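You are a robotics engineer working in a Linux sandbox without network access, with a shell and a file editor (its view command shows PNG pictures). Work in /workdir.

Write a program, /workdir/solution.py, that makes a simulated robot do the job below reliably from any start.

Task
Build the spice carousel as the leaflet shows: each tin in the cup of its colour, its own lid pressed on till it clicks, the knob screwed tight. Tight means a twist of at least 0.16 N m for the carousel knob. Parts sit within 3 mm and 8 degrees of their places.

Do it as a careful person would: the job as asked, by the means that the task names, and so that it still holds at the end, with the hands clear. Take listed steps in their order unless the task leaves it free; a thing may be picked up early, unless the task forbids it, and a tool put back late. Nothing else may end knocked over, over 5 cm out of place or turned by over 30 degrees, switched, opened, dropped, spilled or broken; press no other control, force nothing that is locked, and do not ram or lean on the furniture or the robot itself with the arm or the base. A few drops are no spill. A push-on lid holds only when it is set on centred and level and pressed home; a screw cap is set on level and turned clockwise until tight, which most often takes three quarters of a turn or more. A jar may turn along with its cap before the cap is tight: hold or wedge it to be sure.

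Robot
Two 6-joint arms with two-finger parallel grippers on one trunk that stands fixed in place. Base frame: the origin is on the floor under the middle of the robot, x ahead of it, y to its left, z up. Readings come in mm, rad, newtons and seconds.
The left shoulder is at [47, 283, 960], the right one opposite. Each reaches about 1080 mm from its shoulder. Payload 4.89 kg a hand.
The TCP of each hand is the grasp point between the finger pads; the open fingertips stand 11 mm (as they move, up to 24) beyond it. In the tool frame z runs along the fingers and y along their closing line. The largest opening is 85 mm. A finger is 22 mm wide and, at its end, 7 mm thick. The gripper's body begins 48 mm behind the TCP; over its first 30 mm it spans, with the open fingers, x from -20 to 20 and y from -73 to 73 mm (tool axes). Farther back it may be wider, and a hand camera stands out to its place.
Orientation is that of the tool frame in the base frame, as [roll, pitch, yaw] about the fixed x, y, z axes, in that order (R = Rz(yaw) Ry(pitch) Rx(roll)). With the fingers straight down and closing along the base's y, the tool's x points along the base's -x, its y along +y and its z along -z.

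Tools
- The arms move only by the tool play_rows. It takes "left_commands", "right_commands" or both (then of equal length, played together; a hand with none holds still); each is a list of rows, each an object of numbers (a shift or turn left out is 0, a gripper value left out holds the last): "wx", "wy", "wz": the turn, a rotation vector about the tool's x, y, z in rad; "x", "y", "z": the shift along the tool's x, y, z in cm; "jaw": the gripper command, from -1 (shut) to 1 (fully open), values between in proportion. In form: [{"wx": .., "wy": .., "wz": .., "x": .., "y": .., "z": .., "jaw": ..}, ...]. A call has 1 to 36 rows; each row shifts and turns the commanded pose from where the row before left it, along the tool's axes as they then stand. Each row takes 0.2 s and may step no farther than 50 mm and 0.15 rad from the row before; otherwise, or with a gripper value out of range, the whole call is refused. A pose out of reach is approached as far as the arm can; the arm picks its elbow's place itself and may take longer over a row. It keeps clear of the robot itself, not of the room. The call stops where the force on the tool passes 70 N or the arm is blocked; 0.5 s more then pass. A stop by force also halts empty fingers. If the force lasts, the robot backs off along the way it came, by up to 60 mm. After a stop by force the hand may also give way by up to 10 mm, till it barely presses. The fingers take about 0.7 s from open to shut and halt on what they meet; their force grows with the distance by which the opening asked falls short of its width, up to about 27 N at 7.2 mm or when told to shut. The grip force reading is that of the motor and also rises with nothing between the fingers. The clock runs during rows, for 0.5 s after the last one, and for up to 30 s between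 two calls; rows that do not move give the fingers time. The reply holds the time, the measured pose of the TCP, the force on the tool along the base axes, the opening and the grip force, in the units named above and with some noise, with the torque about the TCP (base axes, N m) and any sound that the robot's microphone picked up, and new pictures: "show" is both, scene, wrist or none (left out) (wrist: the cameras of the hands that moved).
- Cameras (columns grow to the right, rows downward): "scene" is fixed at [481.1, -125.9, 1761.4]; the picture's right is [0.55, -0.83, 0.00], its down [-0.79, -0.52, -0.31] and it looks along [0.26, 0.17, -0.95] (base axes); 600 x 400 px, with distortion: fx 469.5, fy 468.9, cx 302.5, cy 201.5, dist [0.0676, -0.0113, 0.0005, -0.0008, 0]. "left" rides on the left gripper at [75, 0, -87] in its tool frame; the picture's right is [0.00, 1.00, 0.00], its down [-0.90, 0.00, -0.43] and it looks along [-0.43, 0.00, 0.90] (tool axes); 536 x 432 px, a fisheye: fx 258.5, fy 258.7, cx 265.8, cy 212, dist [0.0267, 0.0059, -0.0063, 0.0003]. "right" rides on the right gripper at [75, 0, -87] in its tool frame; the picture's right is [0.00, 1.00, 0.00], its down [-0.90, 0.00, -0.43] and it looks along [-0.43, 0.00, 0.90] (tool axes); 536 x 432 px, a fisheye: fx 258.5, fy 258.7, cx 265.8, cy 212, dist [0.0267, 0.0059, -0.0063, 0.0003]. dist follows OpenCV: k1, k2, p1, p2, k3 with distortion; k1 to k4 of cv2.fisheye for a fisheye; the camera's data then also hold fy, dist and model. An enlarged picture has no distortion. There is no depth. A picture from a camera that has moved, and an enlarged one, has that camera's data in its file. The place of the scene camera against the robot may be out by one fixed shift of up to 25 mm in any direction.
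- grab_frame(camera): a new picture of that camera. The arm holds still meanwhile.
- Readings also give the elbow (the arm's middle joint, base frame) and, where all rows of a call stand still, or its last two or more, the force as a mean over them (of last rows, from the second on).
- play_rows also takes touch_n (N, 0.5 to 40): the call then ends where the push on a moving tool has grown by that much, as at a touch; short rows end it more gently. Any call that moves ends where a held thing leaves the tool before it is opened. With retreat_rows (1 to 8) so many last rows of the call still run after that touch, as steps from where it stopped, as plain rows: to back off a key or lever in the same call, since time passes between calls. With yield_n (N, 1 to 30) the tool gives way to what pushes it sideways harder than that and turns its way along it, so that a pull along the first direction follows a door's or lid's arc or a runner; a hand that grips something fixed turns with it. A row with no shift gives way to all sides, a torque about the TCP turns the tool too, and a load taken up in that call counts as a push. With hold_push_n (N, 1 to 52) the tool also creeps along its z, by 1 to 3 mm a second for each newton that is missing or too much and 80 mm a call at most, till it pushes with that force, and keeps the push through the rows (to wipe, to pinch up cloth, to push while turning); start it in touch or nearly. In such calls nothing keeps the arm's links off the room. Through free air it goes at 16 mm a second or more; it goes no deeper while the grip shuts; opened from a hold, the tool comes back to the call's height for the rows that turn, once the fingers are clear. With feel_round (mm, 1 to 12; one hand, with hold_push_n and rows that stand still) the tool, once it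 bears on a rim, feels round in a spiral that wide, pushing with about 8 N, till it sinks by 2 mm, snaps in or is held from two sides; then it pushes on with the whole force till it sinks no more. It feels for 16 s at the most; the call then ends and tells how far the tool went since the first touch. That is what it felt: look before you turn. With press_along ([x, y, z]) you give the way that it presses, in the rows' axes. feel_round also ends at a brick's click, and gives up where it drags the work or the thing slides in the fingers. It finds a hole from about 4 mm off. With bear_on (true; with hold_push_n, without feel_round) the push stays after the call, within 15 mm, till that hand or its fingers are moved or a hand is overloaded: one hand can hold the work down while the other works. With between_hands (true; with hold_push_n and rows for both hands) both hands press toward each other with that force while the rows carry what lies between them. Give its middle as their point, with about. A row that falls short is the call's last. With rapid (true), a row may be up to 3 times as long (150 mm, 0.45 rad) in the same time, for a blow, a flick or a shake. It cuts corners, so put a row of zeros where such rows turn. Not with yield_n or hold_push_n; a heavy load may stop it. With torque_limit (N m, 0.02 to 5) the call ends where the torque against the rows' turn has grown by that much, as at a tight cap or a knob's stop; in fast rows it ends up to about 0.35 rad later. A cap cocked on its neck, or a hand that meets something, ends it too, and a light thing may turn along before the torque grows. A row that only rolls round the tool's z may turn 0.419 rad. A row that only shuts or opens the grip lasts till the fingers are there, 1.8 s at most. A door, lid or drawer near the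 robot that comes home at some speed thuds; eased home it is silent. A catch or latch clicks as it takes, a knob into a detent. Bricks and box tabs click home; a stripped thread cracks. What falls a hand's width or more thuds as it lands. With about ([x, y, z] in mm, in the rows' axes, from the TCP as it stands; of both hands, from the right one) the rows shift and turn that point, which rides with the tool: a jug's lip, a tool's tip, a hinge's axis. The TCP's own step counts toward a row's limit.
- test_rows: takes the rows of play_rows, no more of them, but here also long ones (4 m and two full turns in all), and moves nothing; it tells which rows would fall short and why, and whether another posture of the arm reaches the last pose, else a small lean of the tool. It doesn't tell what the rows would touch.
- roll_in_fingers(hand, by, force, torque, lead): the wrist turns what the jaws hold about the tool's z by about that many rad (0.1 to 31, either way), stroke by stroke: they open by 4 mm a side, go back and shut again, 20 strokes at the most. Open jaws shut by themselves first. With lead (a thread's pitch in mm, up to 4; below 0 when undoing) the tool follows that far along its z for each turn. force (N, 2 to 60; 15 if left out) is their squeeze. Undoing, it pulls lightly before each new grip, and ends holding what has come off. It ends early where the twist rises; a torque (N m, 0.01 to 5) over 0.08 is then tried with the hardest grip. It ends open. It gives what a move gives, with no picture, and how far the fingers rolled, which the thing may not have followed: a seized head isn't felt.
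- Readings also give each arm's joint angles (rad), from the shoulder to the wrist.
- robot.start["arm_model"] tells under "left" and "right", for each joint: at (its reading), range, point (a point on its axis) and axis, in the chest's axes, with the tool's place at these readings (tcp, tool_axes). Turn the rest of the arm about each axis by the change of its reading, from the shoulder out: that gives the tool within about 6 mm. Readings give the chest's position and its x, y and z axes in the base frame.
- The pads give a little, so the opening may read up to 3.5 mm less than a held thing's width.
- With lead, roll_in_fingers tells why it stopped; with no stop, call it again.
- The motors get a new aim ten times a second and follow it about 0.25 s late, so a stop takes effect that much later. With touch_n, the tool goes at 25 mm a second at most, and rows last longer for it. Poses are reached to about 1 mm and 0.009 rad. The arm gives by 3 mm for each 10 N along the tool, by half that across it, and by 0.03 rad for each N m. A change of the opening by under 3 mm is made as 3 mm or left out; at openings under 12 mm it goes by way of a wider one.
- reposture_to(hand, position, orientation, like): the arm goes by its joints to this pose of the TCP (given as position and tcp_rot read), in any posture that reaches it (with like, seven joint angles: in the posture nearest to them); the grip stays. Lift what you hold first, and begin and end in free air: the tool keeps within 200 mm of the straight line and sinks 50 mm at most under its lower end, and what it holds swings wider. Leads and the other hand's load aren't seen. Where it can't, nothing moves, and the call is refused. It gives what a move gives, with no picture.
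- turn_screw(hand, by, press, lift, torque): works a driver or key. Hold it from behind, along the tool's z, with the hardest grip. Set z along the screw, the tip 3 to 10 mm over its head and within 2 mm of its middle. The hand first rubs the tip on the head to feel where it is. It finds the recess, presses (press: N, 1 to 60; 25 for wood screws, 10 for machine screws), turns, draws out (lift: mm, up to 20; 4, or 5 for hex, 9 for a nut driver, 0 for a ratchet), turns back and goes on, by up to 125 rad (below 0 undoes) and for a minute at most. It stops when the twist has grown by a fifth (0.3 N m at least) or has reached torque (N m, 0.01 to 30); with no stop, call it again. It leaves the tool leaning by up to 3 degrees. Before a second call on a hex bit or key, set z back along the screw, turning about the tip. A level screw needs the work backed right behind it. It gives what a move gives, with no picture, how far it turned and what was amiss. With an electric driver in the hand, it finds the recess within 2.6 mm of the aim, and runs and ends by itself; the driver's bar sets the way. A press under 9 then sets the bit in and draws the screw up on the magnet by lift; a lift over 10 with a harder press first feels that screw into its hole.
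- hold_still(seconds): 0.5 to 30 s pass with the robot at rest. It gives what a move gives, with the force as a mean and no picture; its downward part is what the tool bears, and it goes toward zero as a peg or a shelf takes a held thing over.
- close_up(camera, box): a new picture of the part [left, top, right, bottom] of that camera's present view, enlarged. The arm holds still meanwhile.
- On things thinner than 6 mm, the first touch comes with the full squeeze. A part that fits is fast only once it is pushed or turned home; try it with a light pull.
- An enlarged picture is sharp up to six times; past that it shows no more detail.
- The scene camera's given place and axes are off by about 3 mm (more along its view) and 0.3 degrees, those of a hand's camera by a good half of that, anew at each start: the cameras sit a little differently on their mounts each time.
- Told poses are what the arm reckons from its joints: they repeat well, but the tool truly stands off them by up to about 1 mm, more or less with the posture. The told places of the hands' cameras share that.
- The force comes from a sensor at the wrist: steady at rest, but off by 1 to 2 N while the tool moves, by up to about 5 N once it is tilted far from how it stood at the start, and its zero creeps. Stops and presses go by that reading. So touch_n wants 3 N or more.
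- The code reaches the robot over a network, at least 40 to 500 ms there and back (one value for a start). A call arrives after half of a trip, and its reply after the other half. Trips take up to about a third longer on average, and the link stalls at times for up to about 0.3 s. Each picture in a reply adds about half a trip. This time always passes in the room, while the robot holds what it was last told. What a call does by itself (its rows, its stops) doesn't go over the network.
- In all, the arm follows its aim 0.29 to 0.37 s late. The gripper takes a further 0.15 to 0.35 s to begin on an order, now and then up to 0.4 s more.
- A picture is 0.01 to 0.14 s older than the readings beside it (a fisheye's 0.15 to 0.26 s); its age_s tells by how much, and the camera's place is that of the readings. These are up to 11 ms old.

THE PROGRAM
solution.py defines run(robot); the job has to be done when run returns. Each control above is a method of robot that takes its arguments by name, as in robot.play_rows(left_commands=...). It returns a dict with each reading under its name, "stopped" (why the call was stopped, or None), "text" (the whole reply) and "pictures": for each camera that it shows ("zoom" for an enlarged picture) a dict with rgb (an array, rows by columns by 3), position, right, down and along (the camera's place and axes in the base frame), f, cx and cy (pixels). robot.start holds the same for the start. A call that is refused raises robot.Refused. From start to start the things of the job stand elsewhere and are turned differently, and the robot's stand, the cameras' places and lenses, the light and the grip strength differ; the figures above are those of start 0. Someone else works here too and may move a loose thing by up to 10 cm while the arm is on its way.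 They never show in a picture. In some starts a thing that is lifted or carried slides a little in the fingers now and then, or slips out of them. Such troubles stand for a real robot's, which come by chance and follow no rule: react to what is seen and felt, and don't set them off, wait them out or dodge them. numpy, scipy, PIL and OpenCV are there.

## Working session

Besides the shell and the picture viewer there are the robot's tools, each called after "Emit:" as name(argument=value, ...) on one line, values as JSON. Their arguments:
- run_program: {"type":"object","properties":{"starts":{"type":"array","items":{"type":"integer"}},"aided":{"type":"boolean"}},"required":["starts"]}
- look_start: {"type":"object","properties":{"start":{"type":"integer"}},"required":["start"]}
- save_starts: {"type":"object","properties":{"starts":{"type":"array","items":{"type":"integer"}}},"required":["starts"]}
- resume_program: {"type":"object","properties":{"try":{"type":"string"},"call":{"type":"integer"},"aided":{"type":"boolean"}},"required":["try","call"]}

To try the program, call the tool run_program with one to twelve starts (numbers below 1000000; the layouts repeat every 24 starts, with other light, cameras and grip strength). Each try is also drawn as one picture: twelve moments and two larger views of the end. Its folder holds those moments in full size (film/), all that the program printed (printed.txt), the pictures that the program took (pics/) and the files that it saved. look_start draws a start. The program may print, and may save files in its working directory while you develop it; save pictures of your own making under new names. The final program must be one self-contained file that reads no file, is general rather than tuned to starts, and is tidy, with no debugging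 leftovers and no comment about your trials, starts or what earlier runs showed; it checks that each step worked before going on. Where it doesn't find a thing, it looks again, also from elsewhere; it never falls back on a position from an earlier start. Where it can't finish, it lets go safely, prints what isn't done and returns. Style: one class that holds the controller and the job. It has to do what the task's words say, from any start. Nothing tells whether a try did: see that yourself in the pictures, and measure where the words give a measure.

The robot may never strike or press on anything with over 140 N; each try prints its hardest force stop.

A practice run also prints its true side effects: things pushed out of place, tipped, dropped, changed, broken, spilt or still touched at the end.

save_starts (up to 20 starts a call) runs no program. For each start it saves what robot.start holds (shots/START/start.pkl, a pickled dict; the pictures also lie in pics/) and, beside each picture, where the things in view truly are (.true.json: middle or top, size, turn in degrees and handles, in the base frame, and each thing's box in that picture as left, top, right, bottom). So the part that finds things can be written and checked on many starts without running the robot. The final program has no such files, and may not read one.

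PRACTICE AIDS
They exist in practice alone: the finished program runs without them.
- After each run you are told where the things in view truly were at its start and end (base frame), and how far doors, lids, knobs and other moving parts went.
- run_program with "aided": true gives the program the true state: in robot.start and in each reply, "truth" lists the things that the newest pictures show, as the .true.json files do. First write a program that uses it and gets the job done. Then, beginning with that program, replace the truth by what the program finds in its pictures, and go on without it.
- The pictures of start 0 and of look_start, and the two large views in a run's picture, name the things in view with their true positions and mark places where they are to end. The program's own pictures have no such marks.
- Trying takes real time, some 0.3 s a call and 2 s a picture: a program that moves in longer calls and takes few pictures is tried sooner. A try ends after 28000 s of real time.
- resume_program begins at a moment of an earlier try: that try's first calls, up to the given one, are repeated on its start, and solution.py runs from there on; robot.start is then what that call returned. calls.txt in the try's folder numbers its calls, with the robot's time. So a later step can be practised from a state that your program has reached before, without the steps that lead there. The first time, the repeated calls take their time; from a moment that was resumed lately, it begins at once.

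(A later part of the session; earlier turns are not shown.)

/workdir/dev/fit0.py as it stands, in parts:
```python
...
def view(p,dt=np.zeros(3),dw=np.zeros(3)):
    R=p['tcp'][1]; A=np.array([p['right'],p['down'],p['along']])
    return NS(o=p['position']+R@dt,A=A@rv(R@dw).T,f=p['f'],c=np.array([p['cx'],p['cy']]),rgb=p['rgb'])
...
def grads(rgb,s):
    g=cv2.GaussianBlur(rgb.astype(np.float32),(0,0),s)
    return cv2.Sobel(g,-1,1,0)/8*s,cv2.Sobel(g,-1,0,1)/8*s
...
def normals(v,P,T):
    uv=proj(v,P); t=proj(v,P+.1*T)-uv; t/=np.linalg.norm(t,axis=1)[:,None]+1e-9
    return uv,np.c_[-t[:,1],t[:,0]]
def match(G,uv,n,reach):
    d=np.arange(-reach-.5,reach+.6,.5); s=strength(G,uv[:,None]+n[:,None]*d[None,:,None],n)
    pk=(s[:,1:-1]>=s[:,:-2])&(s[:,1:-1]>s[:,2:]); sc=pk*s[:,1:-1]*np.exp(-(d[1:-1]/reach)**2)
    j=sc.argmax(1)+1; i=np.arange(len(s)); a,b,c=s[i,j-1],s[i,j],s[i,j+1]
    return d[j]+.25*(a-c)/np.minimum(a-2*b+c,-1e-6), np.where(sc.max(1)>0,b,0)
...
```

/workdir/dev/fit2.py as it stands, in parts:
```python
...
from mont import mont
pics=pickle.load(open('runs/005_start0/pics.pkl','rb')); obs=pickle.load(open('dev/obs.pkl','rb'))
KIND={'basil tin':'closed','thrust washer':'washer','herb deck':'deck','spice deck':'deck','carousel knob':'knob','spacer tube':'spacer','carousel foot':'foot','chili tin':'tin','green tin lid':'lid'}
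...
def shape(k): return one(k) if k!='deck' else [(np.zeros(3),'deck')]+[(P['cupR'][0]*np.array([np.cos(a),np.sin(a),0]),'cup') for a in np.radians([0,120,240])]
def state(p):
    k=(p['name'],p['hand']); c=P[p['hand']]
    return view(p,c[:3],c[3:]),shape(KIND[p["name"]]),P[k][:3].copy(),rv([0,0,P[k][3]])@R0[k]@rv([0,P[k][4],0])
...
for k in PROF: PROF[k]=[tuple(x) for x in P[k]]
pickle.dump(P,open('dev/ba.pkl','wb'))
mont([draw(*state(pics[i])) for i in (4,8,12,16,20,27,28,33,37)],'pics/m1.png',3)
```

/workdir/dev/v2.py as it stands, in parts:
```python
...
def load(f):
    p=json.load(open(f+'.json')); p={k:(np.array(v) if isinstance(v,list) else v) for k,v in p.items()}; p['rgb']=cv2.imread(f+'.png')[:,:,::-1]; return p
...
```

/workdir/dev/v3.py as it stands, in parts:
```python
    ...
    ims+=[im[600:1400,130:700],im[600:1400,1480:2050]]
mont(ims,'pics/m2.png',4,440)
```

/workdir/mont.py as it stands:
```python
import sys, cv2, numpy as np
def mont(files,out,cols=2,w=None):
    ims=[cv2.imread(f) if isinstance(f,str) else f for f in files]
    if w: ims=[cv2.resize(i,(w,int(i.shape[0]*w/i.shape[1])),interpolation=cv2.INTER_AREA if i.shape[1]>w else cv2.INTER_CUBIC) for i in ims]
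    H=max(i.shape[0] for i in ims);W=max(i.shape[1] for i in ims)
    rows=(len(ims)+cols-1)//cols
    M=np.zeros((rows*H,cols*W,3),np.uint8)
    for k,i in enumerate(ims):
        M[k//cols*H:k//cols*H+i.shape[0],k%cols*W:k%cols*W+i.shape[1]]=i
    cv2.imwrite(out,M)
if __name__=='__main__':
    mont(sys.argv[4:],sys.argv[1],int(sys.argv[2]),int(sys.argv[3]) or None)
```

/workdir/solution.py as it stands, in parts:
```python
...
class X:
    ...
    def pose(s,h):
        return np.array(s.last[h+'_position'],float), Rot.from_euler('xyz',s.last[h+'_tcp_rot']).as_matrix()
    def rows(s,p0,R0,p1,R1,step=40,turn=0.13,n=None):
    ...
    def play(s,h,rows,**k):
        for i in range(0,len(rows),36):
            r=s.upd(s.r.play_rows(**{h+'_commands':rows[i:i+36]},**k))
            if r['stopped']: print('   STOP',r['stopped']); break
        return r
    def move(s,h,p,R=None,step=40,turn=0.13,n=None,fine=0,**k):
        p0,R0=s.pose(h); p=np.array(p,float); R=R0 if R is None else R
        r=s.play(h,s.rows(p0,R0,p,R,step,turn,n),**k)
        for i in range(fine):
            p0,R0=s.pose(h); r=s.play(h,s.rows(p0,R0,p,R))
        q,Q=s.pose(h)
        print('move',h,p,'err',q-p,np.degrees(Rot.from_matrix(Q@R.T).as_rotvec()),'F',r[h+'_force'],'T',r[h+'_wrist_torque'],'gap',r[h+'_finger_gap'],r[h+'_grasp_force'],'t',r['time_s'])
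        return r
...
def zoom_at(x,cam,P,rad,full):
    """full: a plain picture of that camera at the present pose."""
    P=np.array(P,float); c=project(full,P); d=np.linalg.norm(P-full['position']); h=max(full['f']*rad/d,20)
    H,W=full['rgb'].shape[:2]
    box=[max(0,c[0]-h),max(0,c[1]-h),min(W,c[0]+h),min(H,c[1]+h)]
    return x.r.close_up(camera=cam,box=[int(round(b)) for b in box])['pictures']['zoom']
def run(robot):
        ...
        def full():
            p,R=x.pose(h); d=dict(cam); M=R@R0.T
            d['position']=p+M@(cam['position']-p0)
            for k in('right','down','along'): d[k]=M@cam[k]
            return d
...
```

View /workdir/pics/m1.png

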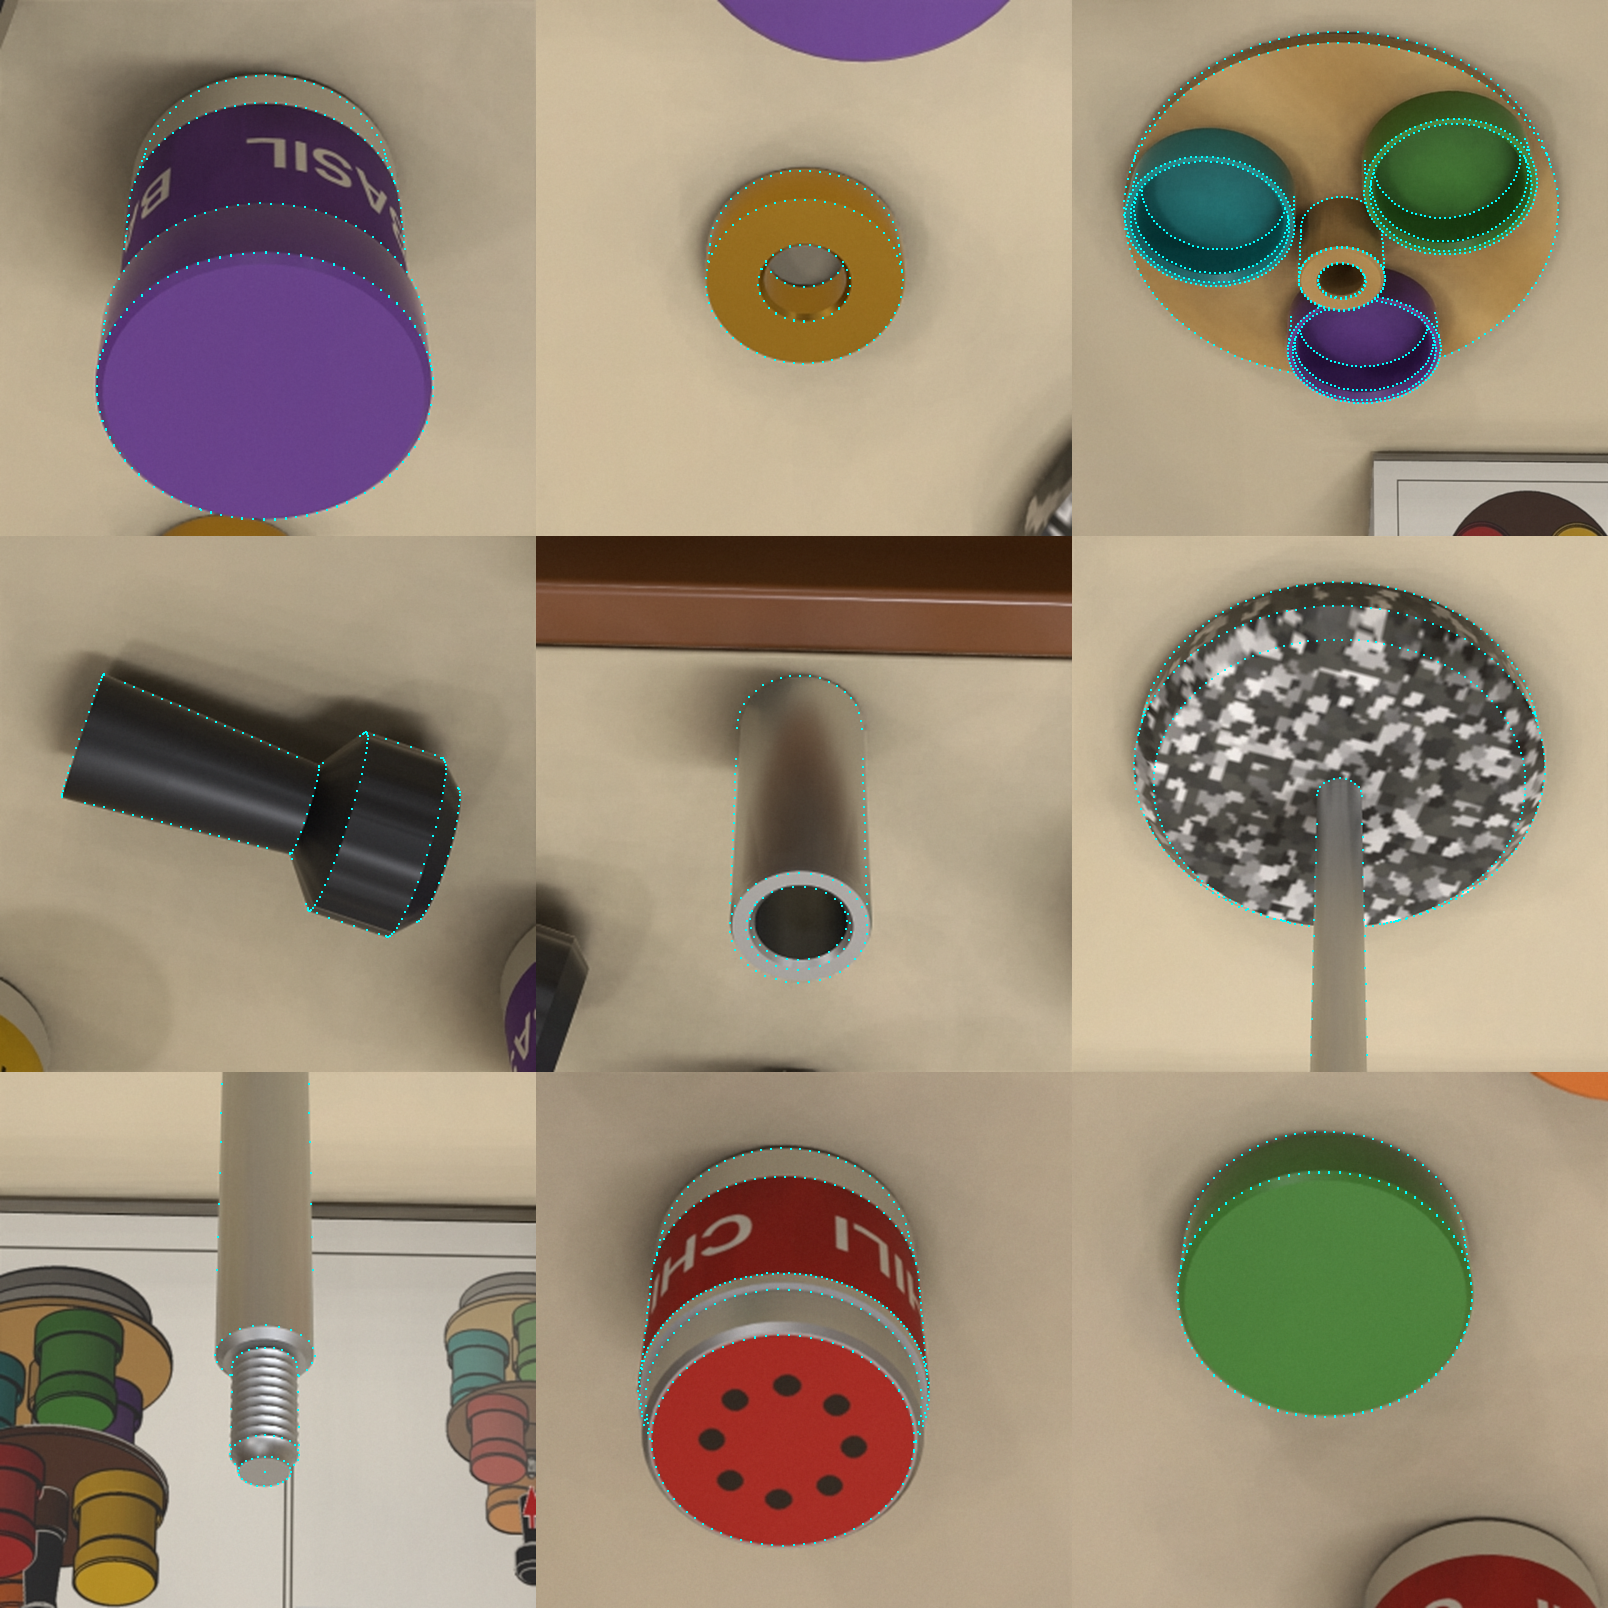

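```bash
cd /workdir; cat > dev/fing.py <<'EOF'
import sys; sys.path[:0]=['dev','.']
from fit0 import *
from mont import mont
pics=pickle.load(open('runs/005_start0/pics.pkl','rb')); B=pickle.load(open('dev/ba.pkl','rb'))
def edges(g,prm):
    yin,zb,ya,yb,zc=prm; P=[];T=[];I=[]
    segs=[((-11,yin,zb+2),(-11,yin,6)),((-7,yin,11),(7,yin,11)),((9.8,1,zc),(9.8,6,zc)),((11,yb,zb+2),(11,yb,6)),((11,ya,zb+2),(11,ya,6)),((11,ya+.7,zb),(11,yb-.7,zb)),((-11,yin+.4,zb),(-11,yin+3,zb)),((-9,yin,zb),(9,yin,zb))]
    for s in(-1,1):
        for k,(a,b) in enumerate(segs):
            a=(np.array(a)+[0,g/2,0])*[1,s,1]; b=(np.array(b)+[0,g/2,0])*[1,s,1]
            for t in np.linspace(0,1,14): P.append(a+(b-a)*t); T.append((b-a)/np.linalg.norm(b-a)); I.append(k)
    return np.array(P),np.array(T),np.array(I)
ims=[]
for i in (0,29):
    p=pics[i]; c=B[p['hand']].copy(); O,R=p['tcp']; G=grads(p['rgb'],.8); x=np.r_[c[:3],0.2,-26.5,1.7,7,9.9]; x0=x.copy()
    def f(x):
        P,T,I=edges(p['gap'],x[3:]); return normals(view(p,x[:3],c[3:]),P@R.T+O,T@R.T)+(I,)
    for reach in (4,4,3,3,2,2,2,2):
        uv,n,I=f(x); d,s=match(G,uv,n,reach); w=s**2/(s**2+4)/(1+(d/reach*2.5)**2)
        J=np.array([((f(x+e*1e-3)[0]-uv)*n).sum(1)/1e-3 for e in np.eye(len(x))]).T
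        x+=np.linalg.solve(J.T@(J*w[:,None])+.1*np.eye(len(x)),J.T@(w*d)+.1*(x0-x))
    print(p['hand'],c[:3],x,[(round(float(np.median(d[I==k])),2),round(float(np.median(s[I==k])),1)) for k in range(8)])
    im=(255*(p['rgb'][:,:,::-1]/255.)**.6).astype(np.uint8); s=4
    im=cv2.resize(im,None,fx=s,fy=s,interpolation=cv2.INTER_CUBIC)
    for u in f(x)[0]: cv2.circle(im,tuple(np.round((u+.5)*s-.5).astype(int)),1,(0,255,255),-1)
    ims+=[im[640:1340,130:630],im[640:1340,1520:2020]]
mont(ims,'pics/m2.png',4,400)
EOF
python3 dev/fing.py
```

```text
right [-1.76  0.32  3.26] [ -1.53   0.85   2.59   0.32 -26.74   1.92   7.05   9.44] [(0.23, 18.6), (0.09, 42.3), (-0.0, 20.4), (0.0, 27.5), (-0.06, 28.5), (-0.11, 19.0), (-0.01, 53.0), (-0.14, 10.2)]
left [-0.15  2.13 -0.91] [ -0.22   1.73  -1.29   0.24 -26.49   1.68   6.84   9.17] [(0.05, 59.8), (-0.06, 59.7), (-0.31, 44.9), (0.04, 20.0), (0.01, 20.3), (-0.14, 14.0), (-0.03, 50.3), (-0.04, 9.4)]
```

View /workdir/pics/m2.png

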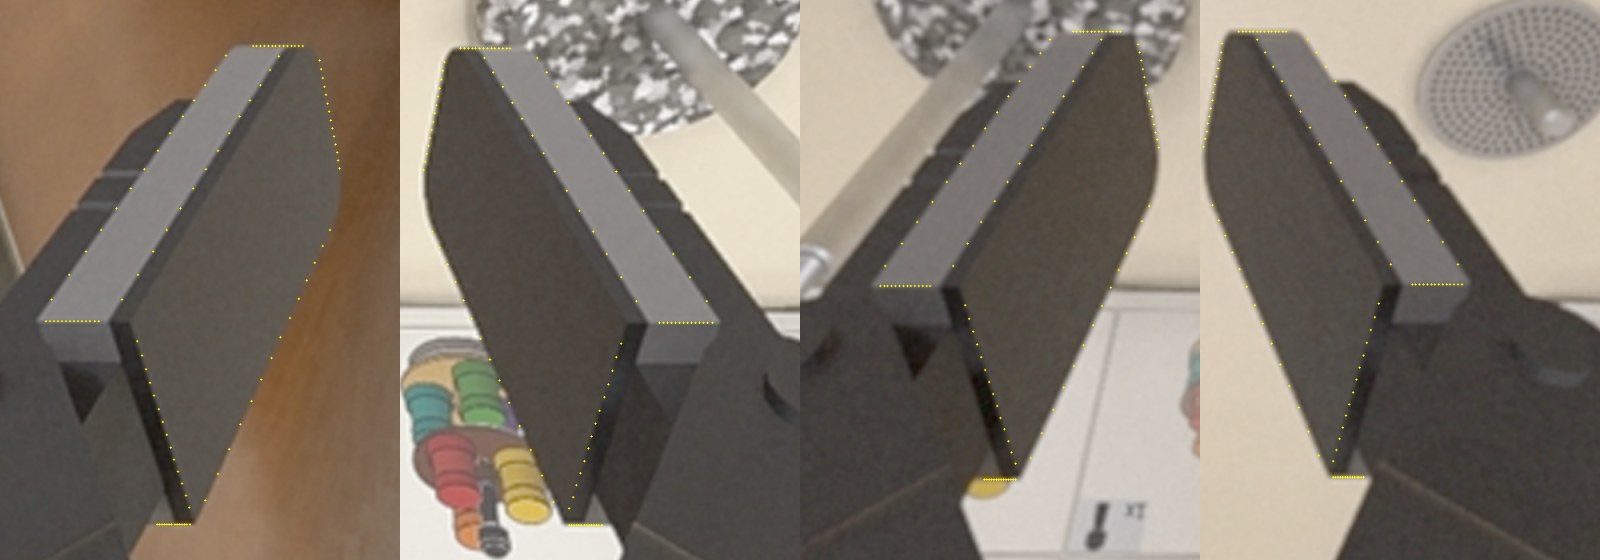

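```bash
mkdir -p /workdir/src; cd /workdir; cat > src/a_head.py <<'EOF'
"""Builds the spice carousel in the leaflet's order, guided by the hand cameras and the force readings.

Lengths are in mm and angles in degrees. A hand pose is [x, y, z, yaw, tilt]: the jaws always close level,
yaw is the heading away from the hand's camera, and a positive tilt swings the fingers towards that heading.
A part's origin is the middle of its underside and its z axis is the axis that it is turned about.
"""
from types import SimpleNamespace

import cv2
import numpy as np
from scipy.spatial.transform import Rotation

UP = np.array([0.0, 0.0, 1.0])
SIDE = {"left": 1, "right": -1}

# The arm: stretched length, sideways offset of the wrist, last link and tool.
ARM_LENGTH, WRIST_OFFSET, WRIST_LINK, TOOL_LENGTH = 817.0, 134.0, 100.0, 242.0
# How far the fingertips stand beyond the TCP, by opening.
TIP_BY_GAP = ([0, 25, 35, 45, 60, 72, 85.3], [24.3, 23.9, 23.0, 21.7, 18.9, 15.6, 11.0])
# Edges of an open finger pad in the tool frame, with y counted from the pad's face.
PAD_EDGES = [((-11, 0.25, -24), (-11, 0.25, 6)), ((-7, 0.25, 11), (7, 0.25, 11)), ((9.8, 1, 9.3), (9.8, 6, 9.3)),
             ((11, 6.95, -24), (11, 6.95, 6)), ((11, 1.8, -24), (11, 1.8, 6)), ((11, 2.5, -26.6), (11, 6.2, -26.6)),
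             ((-11, 0.7, -26.6), (-11, 3.2, -26.6))]

# Half sections (radius, height) of the turned shapes.
PROFILES = {
    "foot": [(0, 0), (55.8, 0), (56, 12), (50, 18), (6, 18), (6, 137), (4, 138.5), (4, 150), (3, 152), (0, 152)],
    "washer": [(6.9, 0), (15.6, 0), (15.75, 9), (7.3, 9)],
    "spacer": [(6.6, 0), (10, 0), (9.9, 50), (7.4, 50), (6.7, 48.7)],
    "open tin": [(0, 0), (20.8, 0), (21.5, 10), (21.5, 36.3), (20.4, 39), (20.3, 46.5), (18.9, 48), (0, 48)],
    "closed tin": [(0, 0), (20.6, 0), (21.5, 10), (21.5, 39.5), (23.4, 39.6), (23.5, 51.7), (0, 51.7)],
    "lid": [(0, 0), (23.3, 0), (23.5, 12.7), (0, 12.7)],
    "deck": [(6.8, 0), (68.8, 0), (68.9, 6.3), (13, 6.1), (13, 29.7), (7.1, 30)],
    "cup": [(0, 5.8), (25.1, 6.1), (25.3, 20.5), (23.7, 20.5), (22.5, 6.4), (0, 6.4)],
    "knob": [(0, 0), (11, 0), (7.9, 40), (15.9, 46), (15.9, 60), (12, 64), (0, 64)],
}
CUP_CIRCLE, CUP_FLOOR, CUP_RIM = 42.0, 6.0, 20.5
EOF
cat > src/b_core.py <<'EOF'


class CarouselBuilder:
    """The controller of both arms and the job that they do."""

    def __init__(self, robot):
        self.robot = robot
        self.state = dict(robot.start)
        self.table = None
        self.parts = {}
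        self.clutter = np.zeros((0, 4))
        self.sections = {kind: self.section_mask(profile) for kind, profile in PROFILES.items()}
        self.hands = {}
        for name, side in SIDE.items():
            position, axes = self.measured(name)
            picture = robot.start["pictures"][name]
            self.hands[name] = SimpleNamespace(
                name=name, side=side, lens=picture, held=None, grip=None, gap=85.0,
                base=np.add(self.state["chest position"], robot.start["arm_model"][name]["point"][0]),
                aim=(position, axes), aim_trust=1, pose=np.r_[position, 0.0, 0.0],
                home=np.array([470.0, side * 400.0, position[2], 0.0, 0.0]),
                camera_at=axes.T @ (picture["position"] - position),
                camera_axes=np.array([picture[key] for key in ("right", "down", "along")]) @ axes,
                camera_shift=np.zeros(3), camera_turn=np.eye(3))

    # ---- geometry of the robot ----

    @staticmethod
    def turn(axis, degrees):
        return Rotation.from_rotvec(np.asarray(axis, float) * np.radians(degrees)).as_matrix()

    @staticmethod
    def frame(pose):
        """The tool's axes, as columns, at one hand pose or an array of them."""
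        yaw, tilt = np.radians(pose[..., 3]), np.radians(pose[..., 4:5])
        ahead = np.stack([np.cos(yaw), np.sin(yaw), 0 * yaw], -1)
        across = np.stack([-np.sin(yaw), np.cos(yaw), 0 * yaw], -1)
        return np.stack([-np.cos(tilt) * ahead - np.sin(tilt) * UP, across, np.sin(tilt) * ahead - np.cos(tilt) * UP], -1)

    def posture(self, hand, poses):
        """For each pose: the reach that the arm has to spare, and the middles of its wrist housings."""
        axes = self.frame(poses)
        wrist = poses[:, :3] - TOOL_LENGTH * axes[:, :, 2]
        out = wrist - hand.base
        heading = np.arctan2(out[:, 1], out[:, 0])
        heading += hand.side * np.arcsin(np.minimum(WRIST_OFFSET / np.hypot(out[:, 0], out[:, 1]), 1))
        ahead = np.c_[np.cos(heading), np.sin(heading), 0 * heading]
        across = np.cross(UP, ahead)
        link = np.cross(axes[:, :, 2], across)
        link /= np.linalg.norm(link, axis=1, keepdims=True)
        knuckle = wrist - WRIST_LINK * link
        spare = ARM_LENGTH - np.hypot(((knuckle - hand.base) * ahead).sum(1), knuckle[:, 2] - hand.base[2])
        roll = np.degrees(np.arctan2((link * axes[:, :, 1]).sum(1), -(link * axes[:, :, 0]).sum(1)))
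        wound = np.maximum(abs(roll), abs(poses[:, 3] - np.degrees(heading))) > 166
        housings = np.stack([wrist, knuckle, knuckle + hand.side * 130 * across], 1)
        return np.where(wound, -1000.0, spare), housings

    @staticmethod
    def tip(gap):
        return float(np.interp(gap, *TIP_BY_GAP))

    def hand_boxes(self, gap):
        """Boxes (low corner, high corner) in the tool frame that cover the hand; the camera's come last."""
        half, tip = gap / 2, self.tip(gap)
        finger = [((-11, half, tip - 37.5), (11, half + 7.5, tip)),
                  ((-9, half + 7, tip - 45), (9, half + 13.5, tip - 6)),
                  ((-15, half + 1, tip - 56), (15, half + 32, tip - 39)),
                  ((-15, half + 12, -92), (15, 62 + 0.15 * gap, tip - 54)),
                  ((-20, 0.55 * half, -62), (20, half + 12, tip - 50))]
        mirrored = [((low[0], -high[1], low[2]), (high[0], -low[1], high[2])) for low, high in finger]
        body = [((-20, -28, -62), (20, 28, -48)), ((-20, -42, -100), (20, 42, -62)), ((-38, -38, -200), (38, 38, -97)),
                ((-55, -17, -122), (-31, 17, -81)), ((38, -6, -126), (70, 6, -102)),
                ((62, -16, -112), (86, 16, -82)), ((72, -16, -118), (98, 16, -97))]
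        return np.array(finger + mirrored + body, float)

    def hand_points(self, gap):
        """Points on the hand's skin, in the tool frame."""
        points = []
        for low, high in self.hand_boxes(gap):
            counts = np.ceil((high - low) / np.interp(high[2], [-95, 0], [19, 7])).astype(int) + 1
            grid = np.stack(np.meshgrid(*map(np.linspace, low, high, counts)), -1).reshape(-1, 3)
            points.append(grid[((grid == low) | (grid == high)).any(1)])
        return np.concatenate(points)

    # ---- commands ----

    def call(self, control, **arguments):
        reply = getattr(self.robot, control)(**arguments)
        self.state.update(reply)
        return reply

    def measured(self, name):
        return (np.array(self.state[name + "_position"], float),
                Rotation.from_euler("xyz", self.state[name + "_tcp_rot"]).as_matrix())

    def reading(self, hand, what):
        return np.array(self.state[f"{hand.name}_{what}"], float)

    def resync(self, hand):
        """Takes the measured pose as the commanded one, after a call that chose its own end."""
        position, axes = hand.aim = self.measured(hand.name)
        hand.aim_trust = 0
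        yaw = np.degrees(np.arctan2(-axes[0, 1], axes[1, 1]))
        yaw += 360 * np.round((hand.pose[3] - yaw) / 360)
        hand.pose = np.r_[position, yaw, np.degrees(np.arctan2(-axes[2, 0], -axes[2, 2]))]

    def glide(self, hand, *waypoints, step=35.0, free=True, **options):
        """Moves straight through the waypoints. Returns why it was stopped, or None."""
        poses, last = [], hand.pose
        for goal in waypoints:
            change = goal - last
            count = int(np.ceil(max(np.linalg.norm(change[:3]) / step, np.hypot(*change[3:]) / 7.5, 0.01)))
            poses += list(last + change * np.arange(1, count + 1)[:, None] / count) + [goal]
            last = goal
        poses.append(last)
        position, axes = hand.aim
        rows = []
        for pose in poses:
            shift = axes.T @ (pose[:3] - position) / 10
            twist = Rotation.from_matrix(axes.T @ self.frame(pose)).as_rotvec()
            rows.append(dict(zip(("x", "y", "z", "wx", "wy", "wz"), map(float, np.round(np.r_[shift, twist], 6)))))
            position, axes = pose[:3], self.frame(pose)
        for first in range(0, len(rows), 36):
            reply = self.call("play_rows", **{hand.name + "_commands": rows[first:first + 36]}, **options)
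            hand.pose = poses[min(first + 35, len(poses) - 1)].copy()
            if reply["stopped"]:
                self.resync(hand)
                return reply["stopped"]
        hand.aim = (position, axes)
        if free:
            # The joints stick a little, so each reading only nudges the estimate of the commanded pose.
            true_position, true_axes = self.measured(hand.name)
            gain = 1.0 if np.linalg.norm(true_position - position) > 2.5 else max(1 / (hand.aim_trust + 1), 0.3)
            hand.aim_trust += 1
            twist = Rotation.from_matrix(axes.T @ true_axes).as_rotvec()
            hand.aim = (position + gain * (true_position - position), axes @ Rotation.from_rotvec(gain * twist).as_matrix())
        return None

    def jaws(self, hand, gap):
        """Drives the jaws towards an opening and returns the one that they reach."""
        self.call("play_rows", **{hand.name + "_commands": [{"jaw": float(np.clip(gap / 42.5 - 1, -1, 1))}]})
        hand.gap = float(self.reading(hand, "finger_gap"))
        return hand.gap

    # ---- pictures ----

    def snap(self, hand, point, radius):
        """An enlarged picture of the ball of that radius round a point, from the hand's camera."""
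        position, axes = self.measured(hand.name)
        lens = hand.lens
        ray = hand.camera_axes @ (axes.T @ (point - position) - hand.camera_at)
        off_axis = np.hypot(*ray[:2]) + 1e-9
        middle = np.array([lens["cx"], lens["cy"]]) + lens["f"] * np.arctan2(off_axis, ray[2]) * ray[:2] / off_axis
        size = np.array(lens["rgb"].shape[1::-1])
        half = np.clip(lens["f"] * np.arctan(radius / np.linalg.norm(ray)), 36, size[1] / 2)
        middle = np.clip(middle, half, size - half)
        box = [int(round(edge)) for edge in np.r_[middle - half, middle + half]]
        picture = self.robot.close_up(camera=hand.name, box=box)["pictures"]["zoom"]
        looks = np.array([picture[key] for key in ("right", "down", "along")])
        return SimpleNamespace(
            rgb=picture["rgb"], f=picture["f"], centre=np.array([picture["cx"], picture["cy"]]), slopes={},
            origin=picture["position"] + axes @ hand.camera_shift, axes=looks @ axes @ hand.camera_turn.T @ axes.T,
            tool=(position, axes), boxes=self.hand_boxes(hand.gap)[:-3])

    @staticmethod
    def project(view, points):
        rays = (points - view.origin) @ view.axes.T
        return view.centre + view.f * rays[..., :2] / np.maximum(rays[..., 2:], 1e-3)

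    @staticmethod
    def sample(image, pixels):
        pixels = pixels.astype(np.float32)
        return cv2.remap(image, pixels[..., 0], pixels[..., 1], cv2.INTER_LINEAR)

    @staticmethod
    def edge_field(image, blur):
        """The colour structure tensor of an image as (energy, cos 2a, sin 2a); a is the direction across the edge."""
        smooth = cv2.GaussianBlur(np.sqrt(image.astype(np.float32) + 12) * 22, (0, 0), blur)
        dx, dy = (cv2.Sobel(smooth, -1, *order) * (blur / 8) for order in ((1, 0), (0, 1)))
        return np.stack([(dx * dx + dy * dy).sum(2), (dx * dx - dy * dy).sum(2), 2 * (dx * dy).sum(2)], -1)

    def across(self, view, blur, pixels, normals):
        """At pixels (n x m) along n normals: the slope across the edge, and how well an edge there agrees (-1 to 1)."""
        if blur not in view.slopes:
            view.slopes[blur] = self.edge_field(view.rgb, blur)
        field = self.sample(view.slopes[blur], pixels)
        nx, ny = normals[:, :1], normals[:, 1:]
        lean = field[..., 1] * (nx * nx - ny * ny) + field[..., 2] * 2 * nx * ny
        return np.sqrt(np.maximum(field[..., 0] + lean, 0) / 2), lean / (field[..., 0] + EDGE_SLOPE ** 2)

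    def normals(self, view, points, tangents):
        pixels = self.project(view, points)
        along = self.project(view, points + 0.1 * tangents) - pixels
        return pixels, along[:, ::-1] * [-1, 1] / (np.linalg.norm(along, axis=1, keepdims=True) + 1e-9)

    def nearest_edges(self, view, pixels, normals, reach):
        """How far along each normal the likeliest edge within reach lies, and its weight."""
        steps = np.arange(-np.ceil(reach) - 0.5, np.ceil(reach) + 0.6, 0.5)
        slope, _ = self.across(view, 1.0, pixels[:, None] + normals[:, None] * steps[:, None], normals)
        inner = slope[:, 1:-1]
        merit = ((inner >= slope[:, :-2]) & (inner > slope[:, 2:])) * inner * np.exp(-(steps[1:-1] / reach) ** 2)
        best, each = merit.argmax(1) + 1, np.arange(len(pixels))
        before, peak, after = (slope[each, best + k] for k in (-1, 0, 1))
        offset = steps[best] + 0.25 * (before - after) / np.minimum(before - 2 * peak + after, -1e-6)
        weight = (merit.max(1) > 0) * peak ** 2 / (peak ** 2 + 9 * EDGE_SLOPE ** 2) / (1 + (2.5 * offset / reach) ** 2)
        return np.where(weight > 0, offset, 0), weight

    # ---- fitting shapes to pictures ----

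    @staticmethod
    def section_mask(profile):
        mask = np.zeros((800, 400), np.uint8)
        cv2.fillPoly(mask, [np.round((np.array(profile) + [0, 1]) * 5).astype(np.int32)], 1)
        axis = mask[:, 0].copy()
        mask = cv2.erode(mask, np.ones((3, 3), np.uint8))
        mask[:, 0] = axis
        return mask > 0

    @staticmethod
    def cup_offset(index):
        angle = np.radians(120 * index)
        return CUP_CIRCLE * np.array([np.cos(angle), np.sin(angle), 0])

    def solids(self, part):
        """The turned shapes that a part consists of, each with its offset."""
        cups = [("cup", self.cup_offset(index)) for index in range(3)] if part.kind == "deck" else []
        return [(part.kind, np.zeros(3))] + cups

    def hidden(self, view, points, blockers):
        """Which points are outside the picture or behind the hand or one of the blockers."""
        pixels = self.project(view, points)
        hidden = ((pixels < 4) | (pixels > np.array(view.rgb.shape[1::-1]) - 5)).any(1)
        rays = view.origin - points
        position, axes = view.tool
        start, way = ((points - position) @ axes)[:, None], (rays @ axes)[:, None] + 1e-9
        low, high = (view.boxes[:, 0] - 0.7 - start) / way, (view.boxes[:, 1] + 0.7 - start) / way
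        hidden |= (np.maximum(np.minimum(low, high).max(2), 0) < np.maximum(low, high).min(2)).any(1)
        rays /= np.linalg.norm(rays, axis=1, keepdims=True)
        for part in blockers:
            for kind, offset in self.solids(part):
                size = np.max(PROFILES[kind], 0)
                start, way = (points - part.pos) @ part.rot - offset, rays @ part.rot
                miss = np.linalg.norm(np.cross(start - UP * size[1] / 2, way), axis=1)
                near = np.flatnonzero(~hidden & (miss < np.hypot(size[0], size[1] / 2) + 1))
                probe = start[near, None] + way[near, None] * RAY_STEPS[:, None]
                rows = np.clip(probe[..., 2] * 5 + 5.5, 0, 799).astype(int)
                columns = np.minimum(np.hypot(probe[..., 0], probe[..., 1]) * 5 + 0.5, 399).astype(int)
                hidden[near] = self.sections[kind][rows, columns].any(1)
        return hidden

    def contour(self, view, part, blockers, spacing):
        """Points and tangents, in the part's frame, of those of its edges and outlines that the view shows."""
        points, tangents = [], []
        for kind, offset in self.solids(part):
            eye = (view.origin - part.pos) @ part.rot - offset
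            profile = PROFILES[kind]
            for (r0, z0), (r1, z1) in zip(profile, profile[1:] + profile[:1]):
                if r0 == 0:
                    continue
                angles = np.linspace(0, 2 * np.pi, int(np.clip(2 * np.pi * r0 / spacing, 16, 150)), endpoint=False)
                points.append(offset + np.c_[r0 * np.cos(angles), r0 * np.sin(angles), z0 + 0 * angles])
                tangents.append(np.c_[-np.sin(angles), np.cos(angles), 0 * angles])
                grazing = (r0 + (r1 - r0) / (z1 - z0) * (eye[2] - z0)) / (np.hypot(*eye[:2]) + 1e-9) if z1 - z0 > 4 else 1
                if abs(grazing) < 0.95:
                    for angle in np.arctan2(eye[1], eye[0]) + np.array([-1, 1]) * np.arccos(grazing):
                        ends = np.array([[r * np.cos(angle), r * np.sin(angle), z] for r, z in ((r0, z0), (r1, z1))])
                        line = np.linspace(*ends, int((z1 - z0) / spacing / 1.5) + 3)[1:-1]
                        points.append(offset + line)
                        tangents.append(np.tile((ends[1] - ends[0]) / np.linalg.norm(ends[1] - ends[0]), (len(line), 1)))
        points, tangents = np.concatenate(points), np.concatenate(tangents)
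        seen = ~self.hidden(view, points @ part.rot.T + part.pos, [part] + blockers)
        return points[seen], tangents[seen]

    @staticmethod
    def moved(part, twist, pivot):
        """A copy of the part, shifted by twist[:3] and turned about the pivot by the rotation vector twist[3:]."""
        turn = Rotation.from_rotvec(twist[3:]).as_matrix()
        return SimpleNamespace(**{**vars(part), "pos": pivot + turn @ (part.pos - pivot) + twist[:3], "rot": turn @ part.rot})

    def align(self, view, edges, body, freedoms, pivot, reaches):
        """Fits the pose of a body to the picture's edges; edges(body) gives the points and tangents in its frame.

        Each row of freedoms is a twist that the body may make, scaled to the size that is to be expected.
        """
        amounts = np.zeros(len(freedoms))
        pixel = np.linalg.norm(pivot - view.origin) / view.f
        for index, reach in enumerate(reaches):
            now = self.moved(body, amounts @ freedoms, pivot)
            if index % 3 == 0:
                local, directions = edges(now)
            if len(local) < 12:
                break
            points = local @ now.rot.T + now.pos
            pixels, normals = self.normals(view, points, directions @ now.rot.T)
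            offset, weight = self.nearest_edges(view, pixels, normals, max(reach / pixel, 1.5))
            weight *= (pixel / 0.6) ** 2 * 200 / len(points)
            effects = np.array([((self.project(view, points + 0.01 * (twist[:3] + np.cross(twist[3:], points - pivot)))
                                  - pixels) * normals).sum(1) * 100 for twist in freedoms])
            amounts += np.linalg.solve((effects * weight) @ effects.T + np.eye(len(amounts)), effects @ (weight * offset) - amounts)
        return self.moved(body, amounts @ freedoms, pivot)

    def sweep(self, view, local, directions, body, shifts, blur):
        """How well the edges of a body agree with the picture at each of the shifts."""
        if len(local) < 12:
            return np.full(len(shifts), -1.0)
        points = local @ body.rot.T + body.pos
        _, normals = self.normals(view, points, directions @ body.rot.T)
        return self.across(view, blur, self.project(view, points[:, None] + shifts), normals)[1].mean(0)

    def fit(self, view, part, freedoms, search, blockers=(), turns=(np.zeros(3),), pivot=None):
        """Finds a part near its supposed pose; returns a copy of it with the fitted pose and a score.

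        It is first sought as far as search along the first two freedoms, at each of the trial turns.
        """
        blockers = list(blockers)
        pivot = self.middle(part) if pivot is None else pivot
        pixel = np.linalg.norm(pivot - view.origin) / view.f
        pitch = max(search / 14, 0.7, pixel)
        blur = max(1.0, round(0.6 * pitch / pixel))
        ways = freedoms[:2, :3] / np.linalg.norm(freedoms[:2, :3], axis=1, keepdims=True)
        ticks = np.arange(-np.ceil(search / pitch), np.ceil(search / pitch) + 1) * pitch
        shifts = np.stack(np.meshgrid(ticks, ticks), -1).reshape(-1, 2) @ ways
        best = (-np.inf, part)
        for turn in turns:
            trial = self.moved(part, np.r_[0, 0, 0, turn], pivot)
            scores = self.sweep(view, *self.contour(view, trial, blockers, 5.0), trial, shifts, blur)
            if scores.max() > best[0]:
                best = (scores.max(), self.moved(trial, np.r_[shifts[scores.argmax()], 0, 0, 0], pivot))
        found = self.align(view, lambda body: self.contour(view, body, blockers, 2.0), best[1], freedoms, pivot,
                           np.array([1.6, 1.3, 1.0, 0.8, 0.6, 0.5, 0.4]) * max(1.0, pitch / 1.2))
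        local, directions = self.contour(view, found, blockers, 2.0)
        found.score = float(self.sweep(view, local, directions, found, np.zeros((1, 3)), max(1.0, round(0.25 / pixel)))[0])
        found.edge_count = len(local)
        return found

    @staticmethod
    def middle(part):
        return part.pos + part.rot[:, 2] * np.max(PROFILES[part.kind], 0)[1] / 2

    def calibrate(self, hand):
        """Corrects the pose of the hand's camera from where it sees the open finger pads. Returns the fit's score."""
        hand.camera_shift, hand.camera_turn = np.zeros(3), np.eye(3)
        position, axes = self.measured(hand.name)
        view = self.snap(hand, position - 6 * axes[:, 2], 70)
        ends = (np.array(PAD_EDGES) + [0, self.reading(hand, "finger_gap") / 2, 0])
        ends = np.concatenate([ends, ends * [1, -1, 1]])
        local = np.linspace(ends[:, 0], ends[:, 1], 14).reshape(-1, 3)
        directions = np.tile(ends[:, 1] - ends[:, 0], (14, 1))
        directions /= np.linalg.norm(directions, axis=1, keepdims=True)
        pads = SimpleNamespace(pos=position, rot=axes)
        ticks = np.arange(-7.2, 7.3, 0.6)
        shifts = np.stack(np.meshgrid(ticks, ticks, ticks), -1).reshape(-1, 3)
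        pads.pos = position + shifts[self.sweep(view, local, directions, pads, shifts, 1.0).argmax()]
        pads = self.align(view, lambda body: (local, directions), pads, np.diag([3, 3, 3, 0.008, 0.008, 0.008]),
                          view.origin, [0.9, 0.8, 0.6, 0.6, 0.5, 0.5])
        hand.camera_turn = pads.rot.T @ axes
        hand.camera_shift = pads.rot.T @ (view.origin - pads.pos) - axes.T @ (view.origin - position)
        return float(self.sweep(view, local, directions, pads, np.zeros((1, 3)), 1.0)[0])
EOF
cat >> src/a_head.py <<'EOF'

EDGE_SLOPE = 2.5
RAY_STEPS = np.geomspace(0.5, 220, 80)
EOF
cat > dev/e3.py <<'EOF'


def run(robot):
    import pickle
    b=CarouselBuilder(robot); out={'views':[],'cal':{}}
    raw=[]; snap=b.snap
    def s2(*a):
        v=snap(*a); raw.append(v); return v
    b.snap=s2
    for hn,ys in (('right',[-200]),('left',[360,80])):
        h=b.hands[hn]
        for i,y in enumerate(ys):
            b.glide(h,np.array([800,y,1070,0,10.]),step=45)
            if i==0:
                sc=b.calibrate(h); print(hn,round(sc,2),h.camera_shift.round(2),np.degrees(Rotation.from_matrix(h.camera_turn).as_rotvec()).round(2))
                out['cal'][hn]=(raw[-1],b.reading(h,'finger_gap'))
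            for x in (720,930):
                out['views'].append(b.snap(h,np.array([x,y,740.]),230))
        if hn=='right': b.glide(h,h.home,step=45)
    for v in raw: v.slopes={}
    pickle.dump(out,open('survey.pkl','wb'))
EOF
cat src/a_head.py src/b_core.py dev/e3.py > solution.py; python3 -c "import solution"
```

```text
(no output)
```

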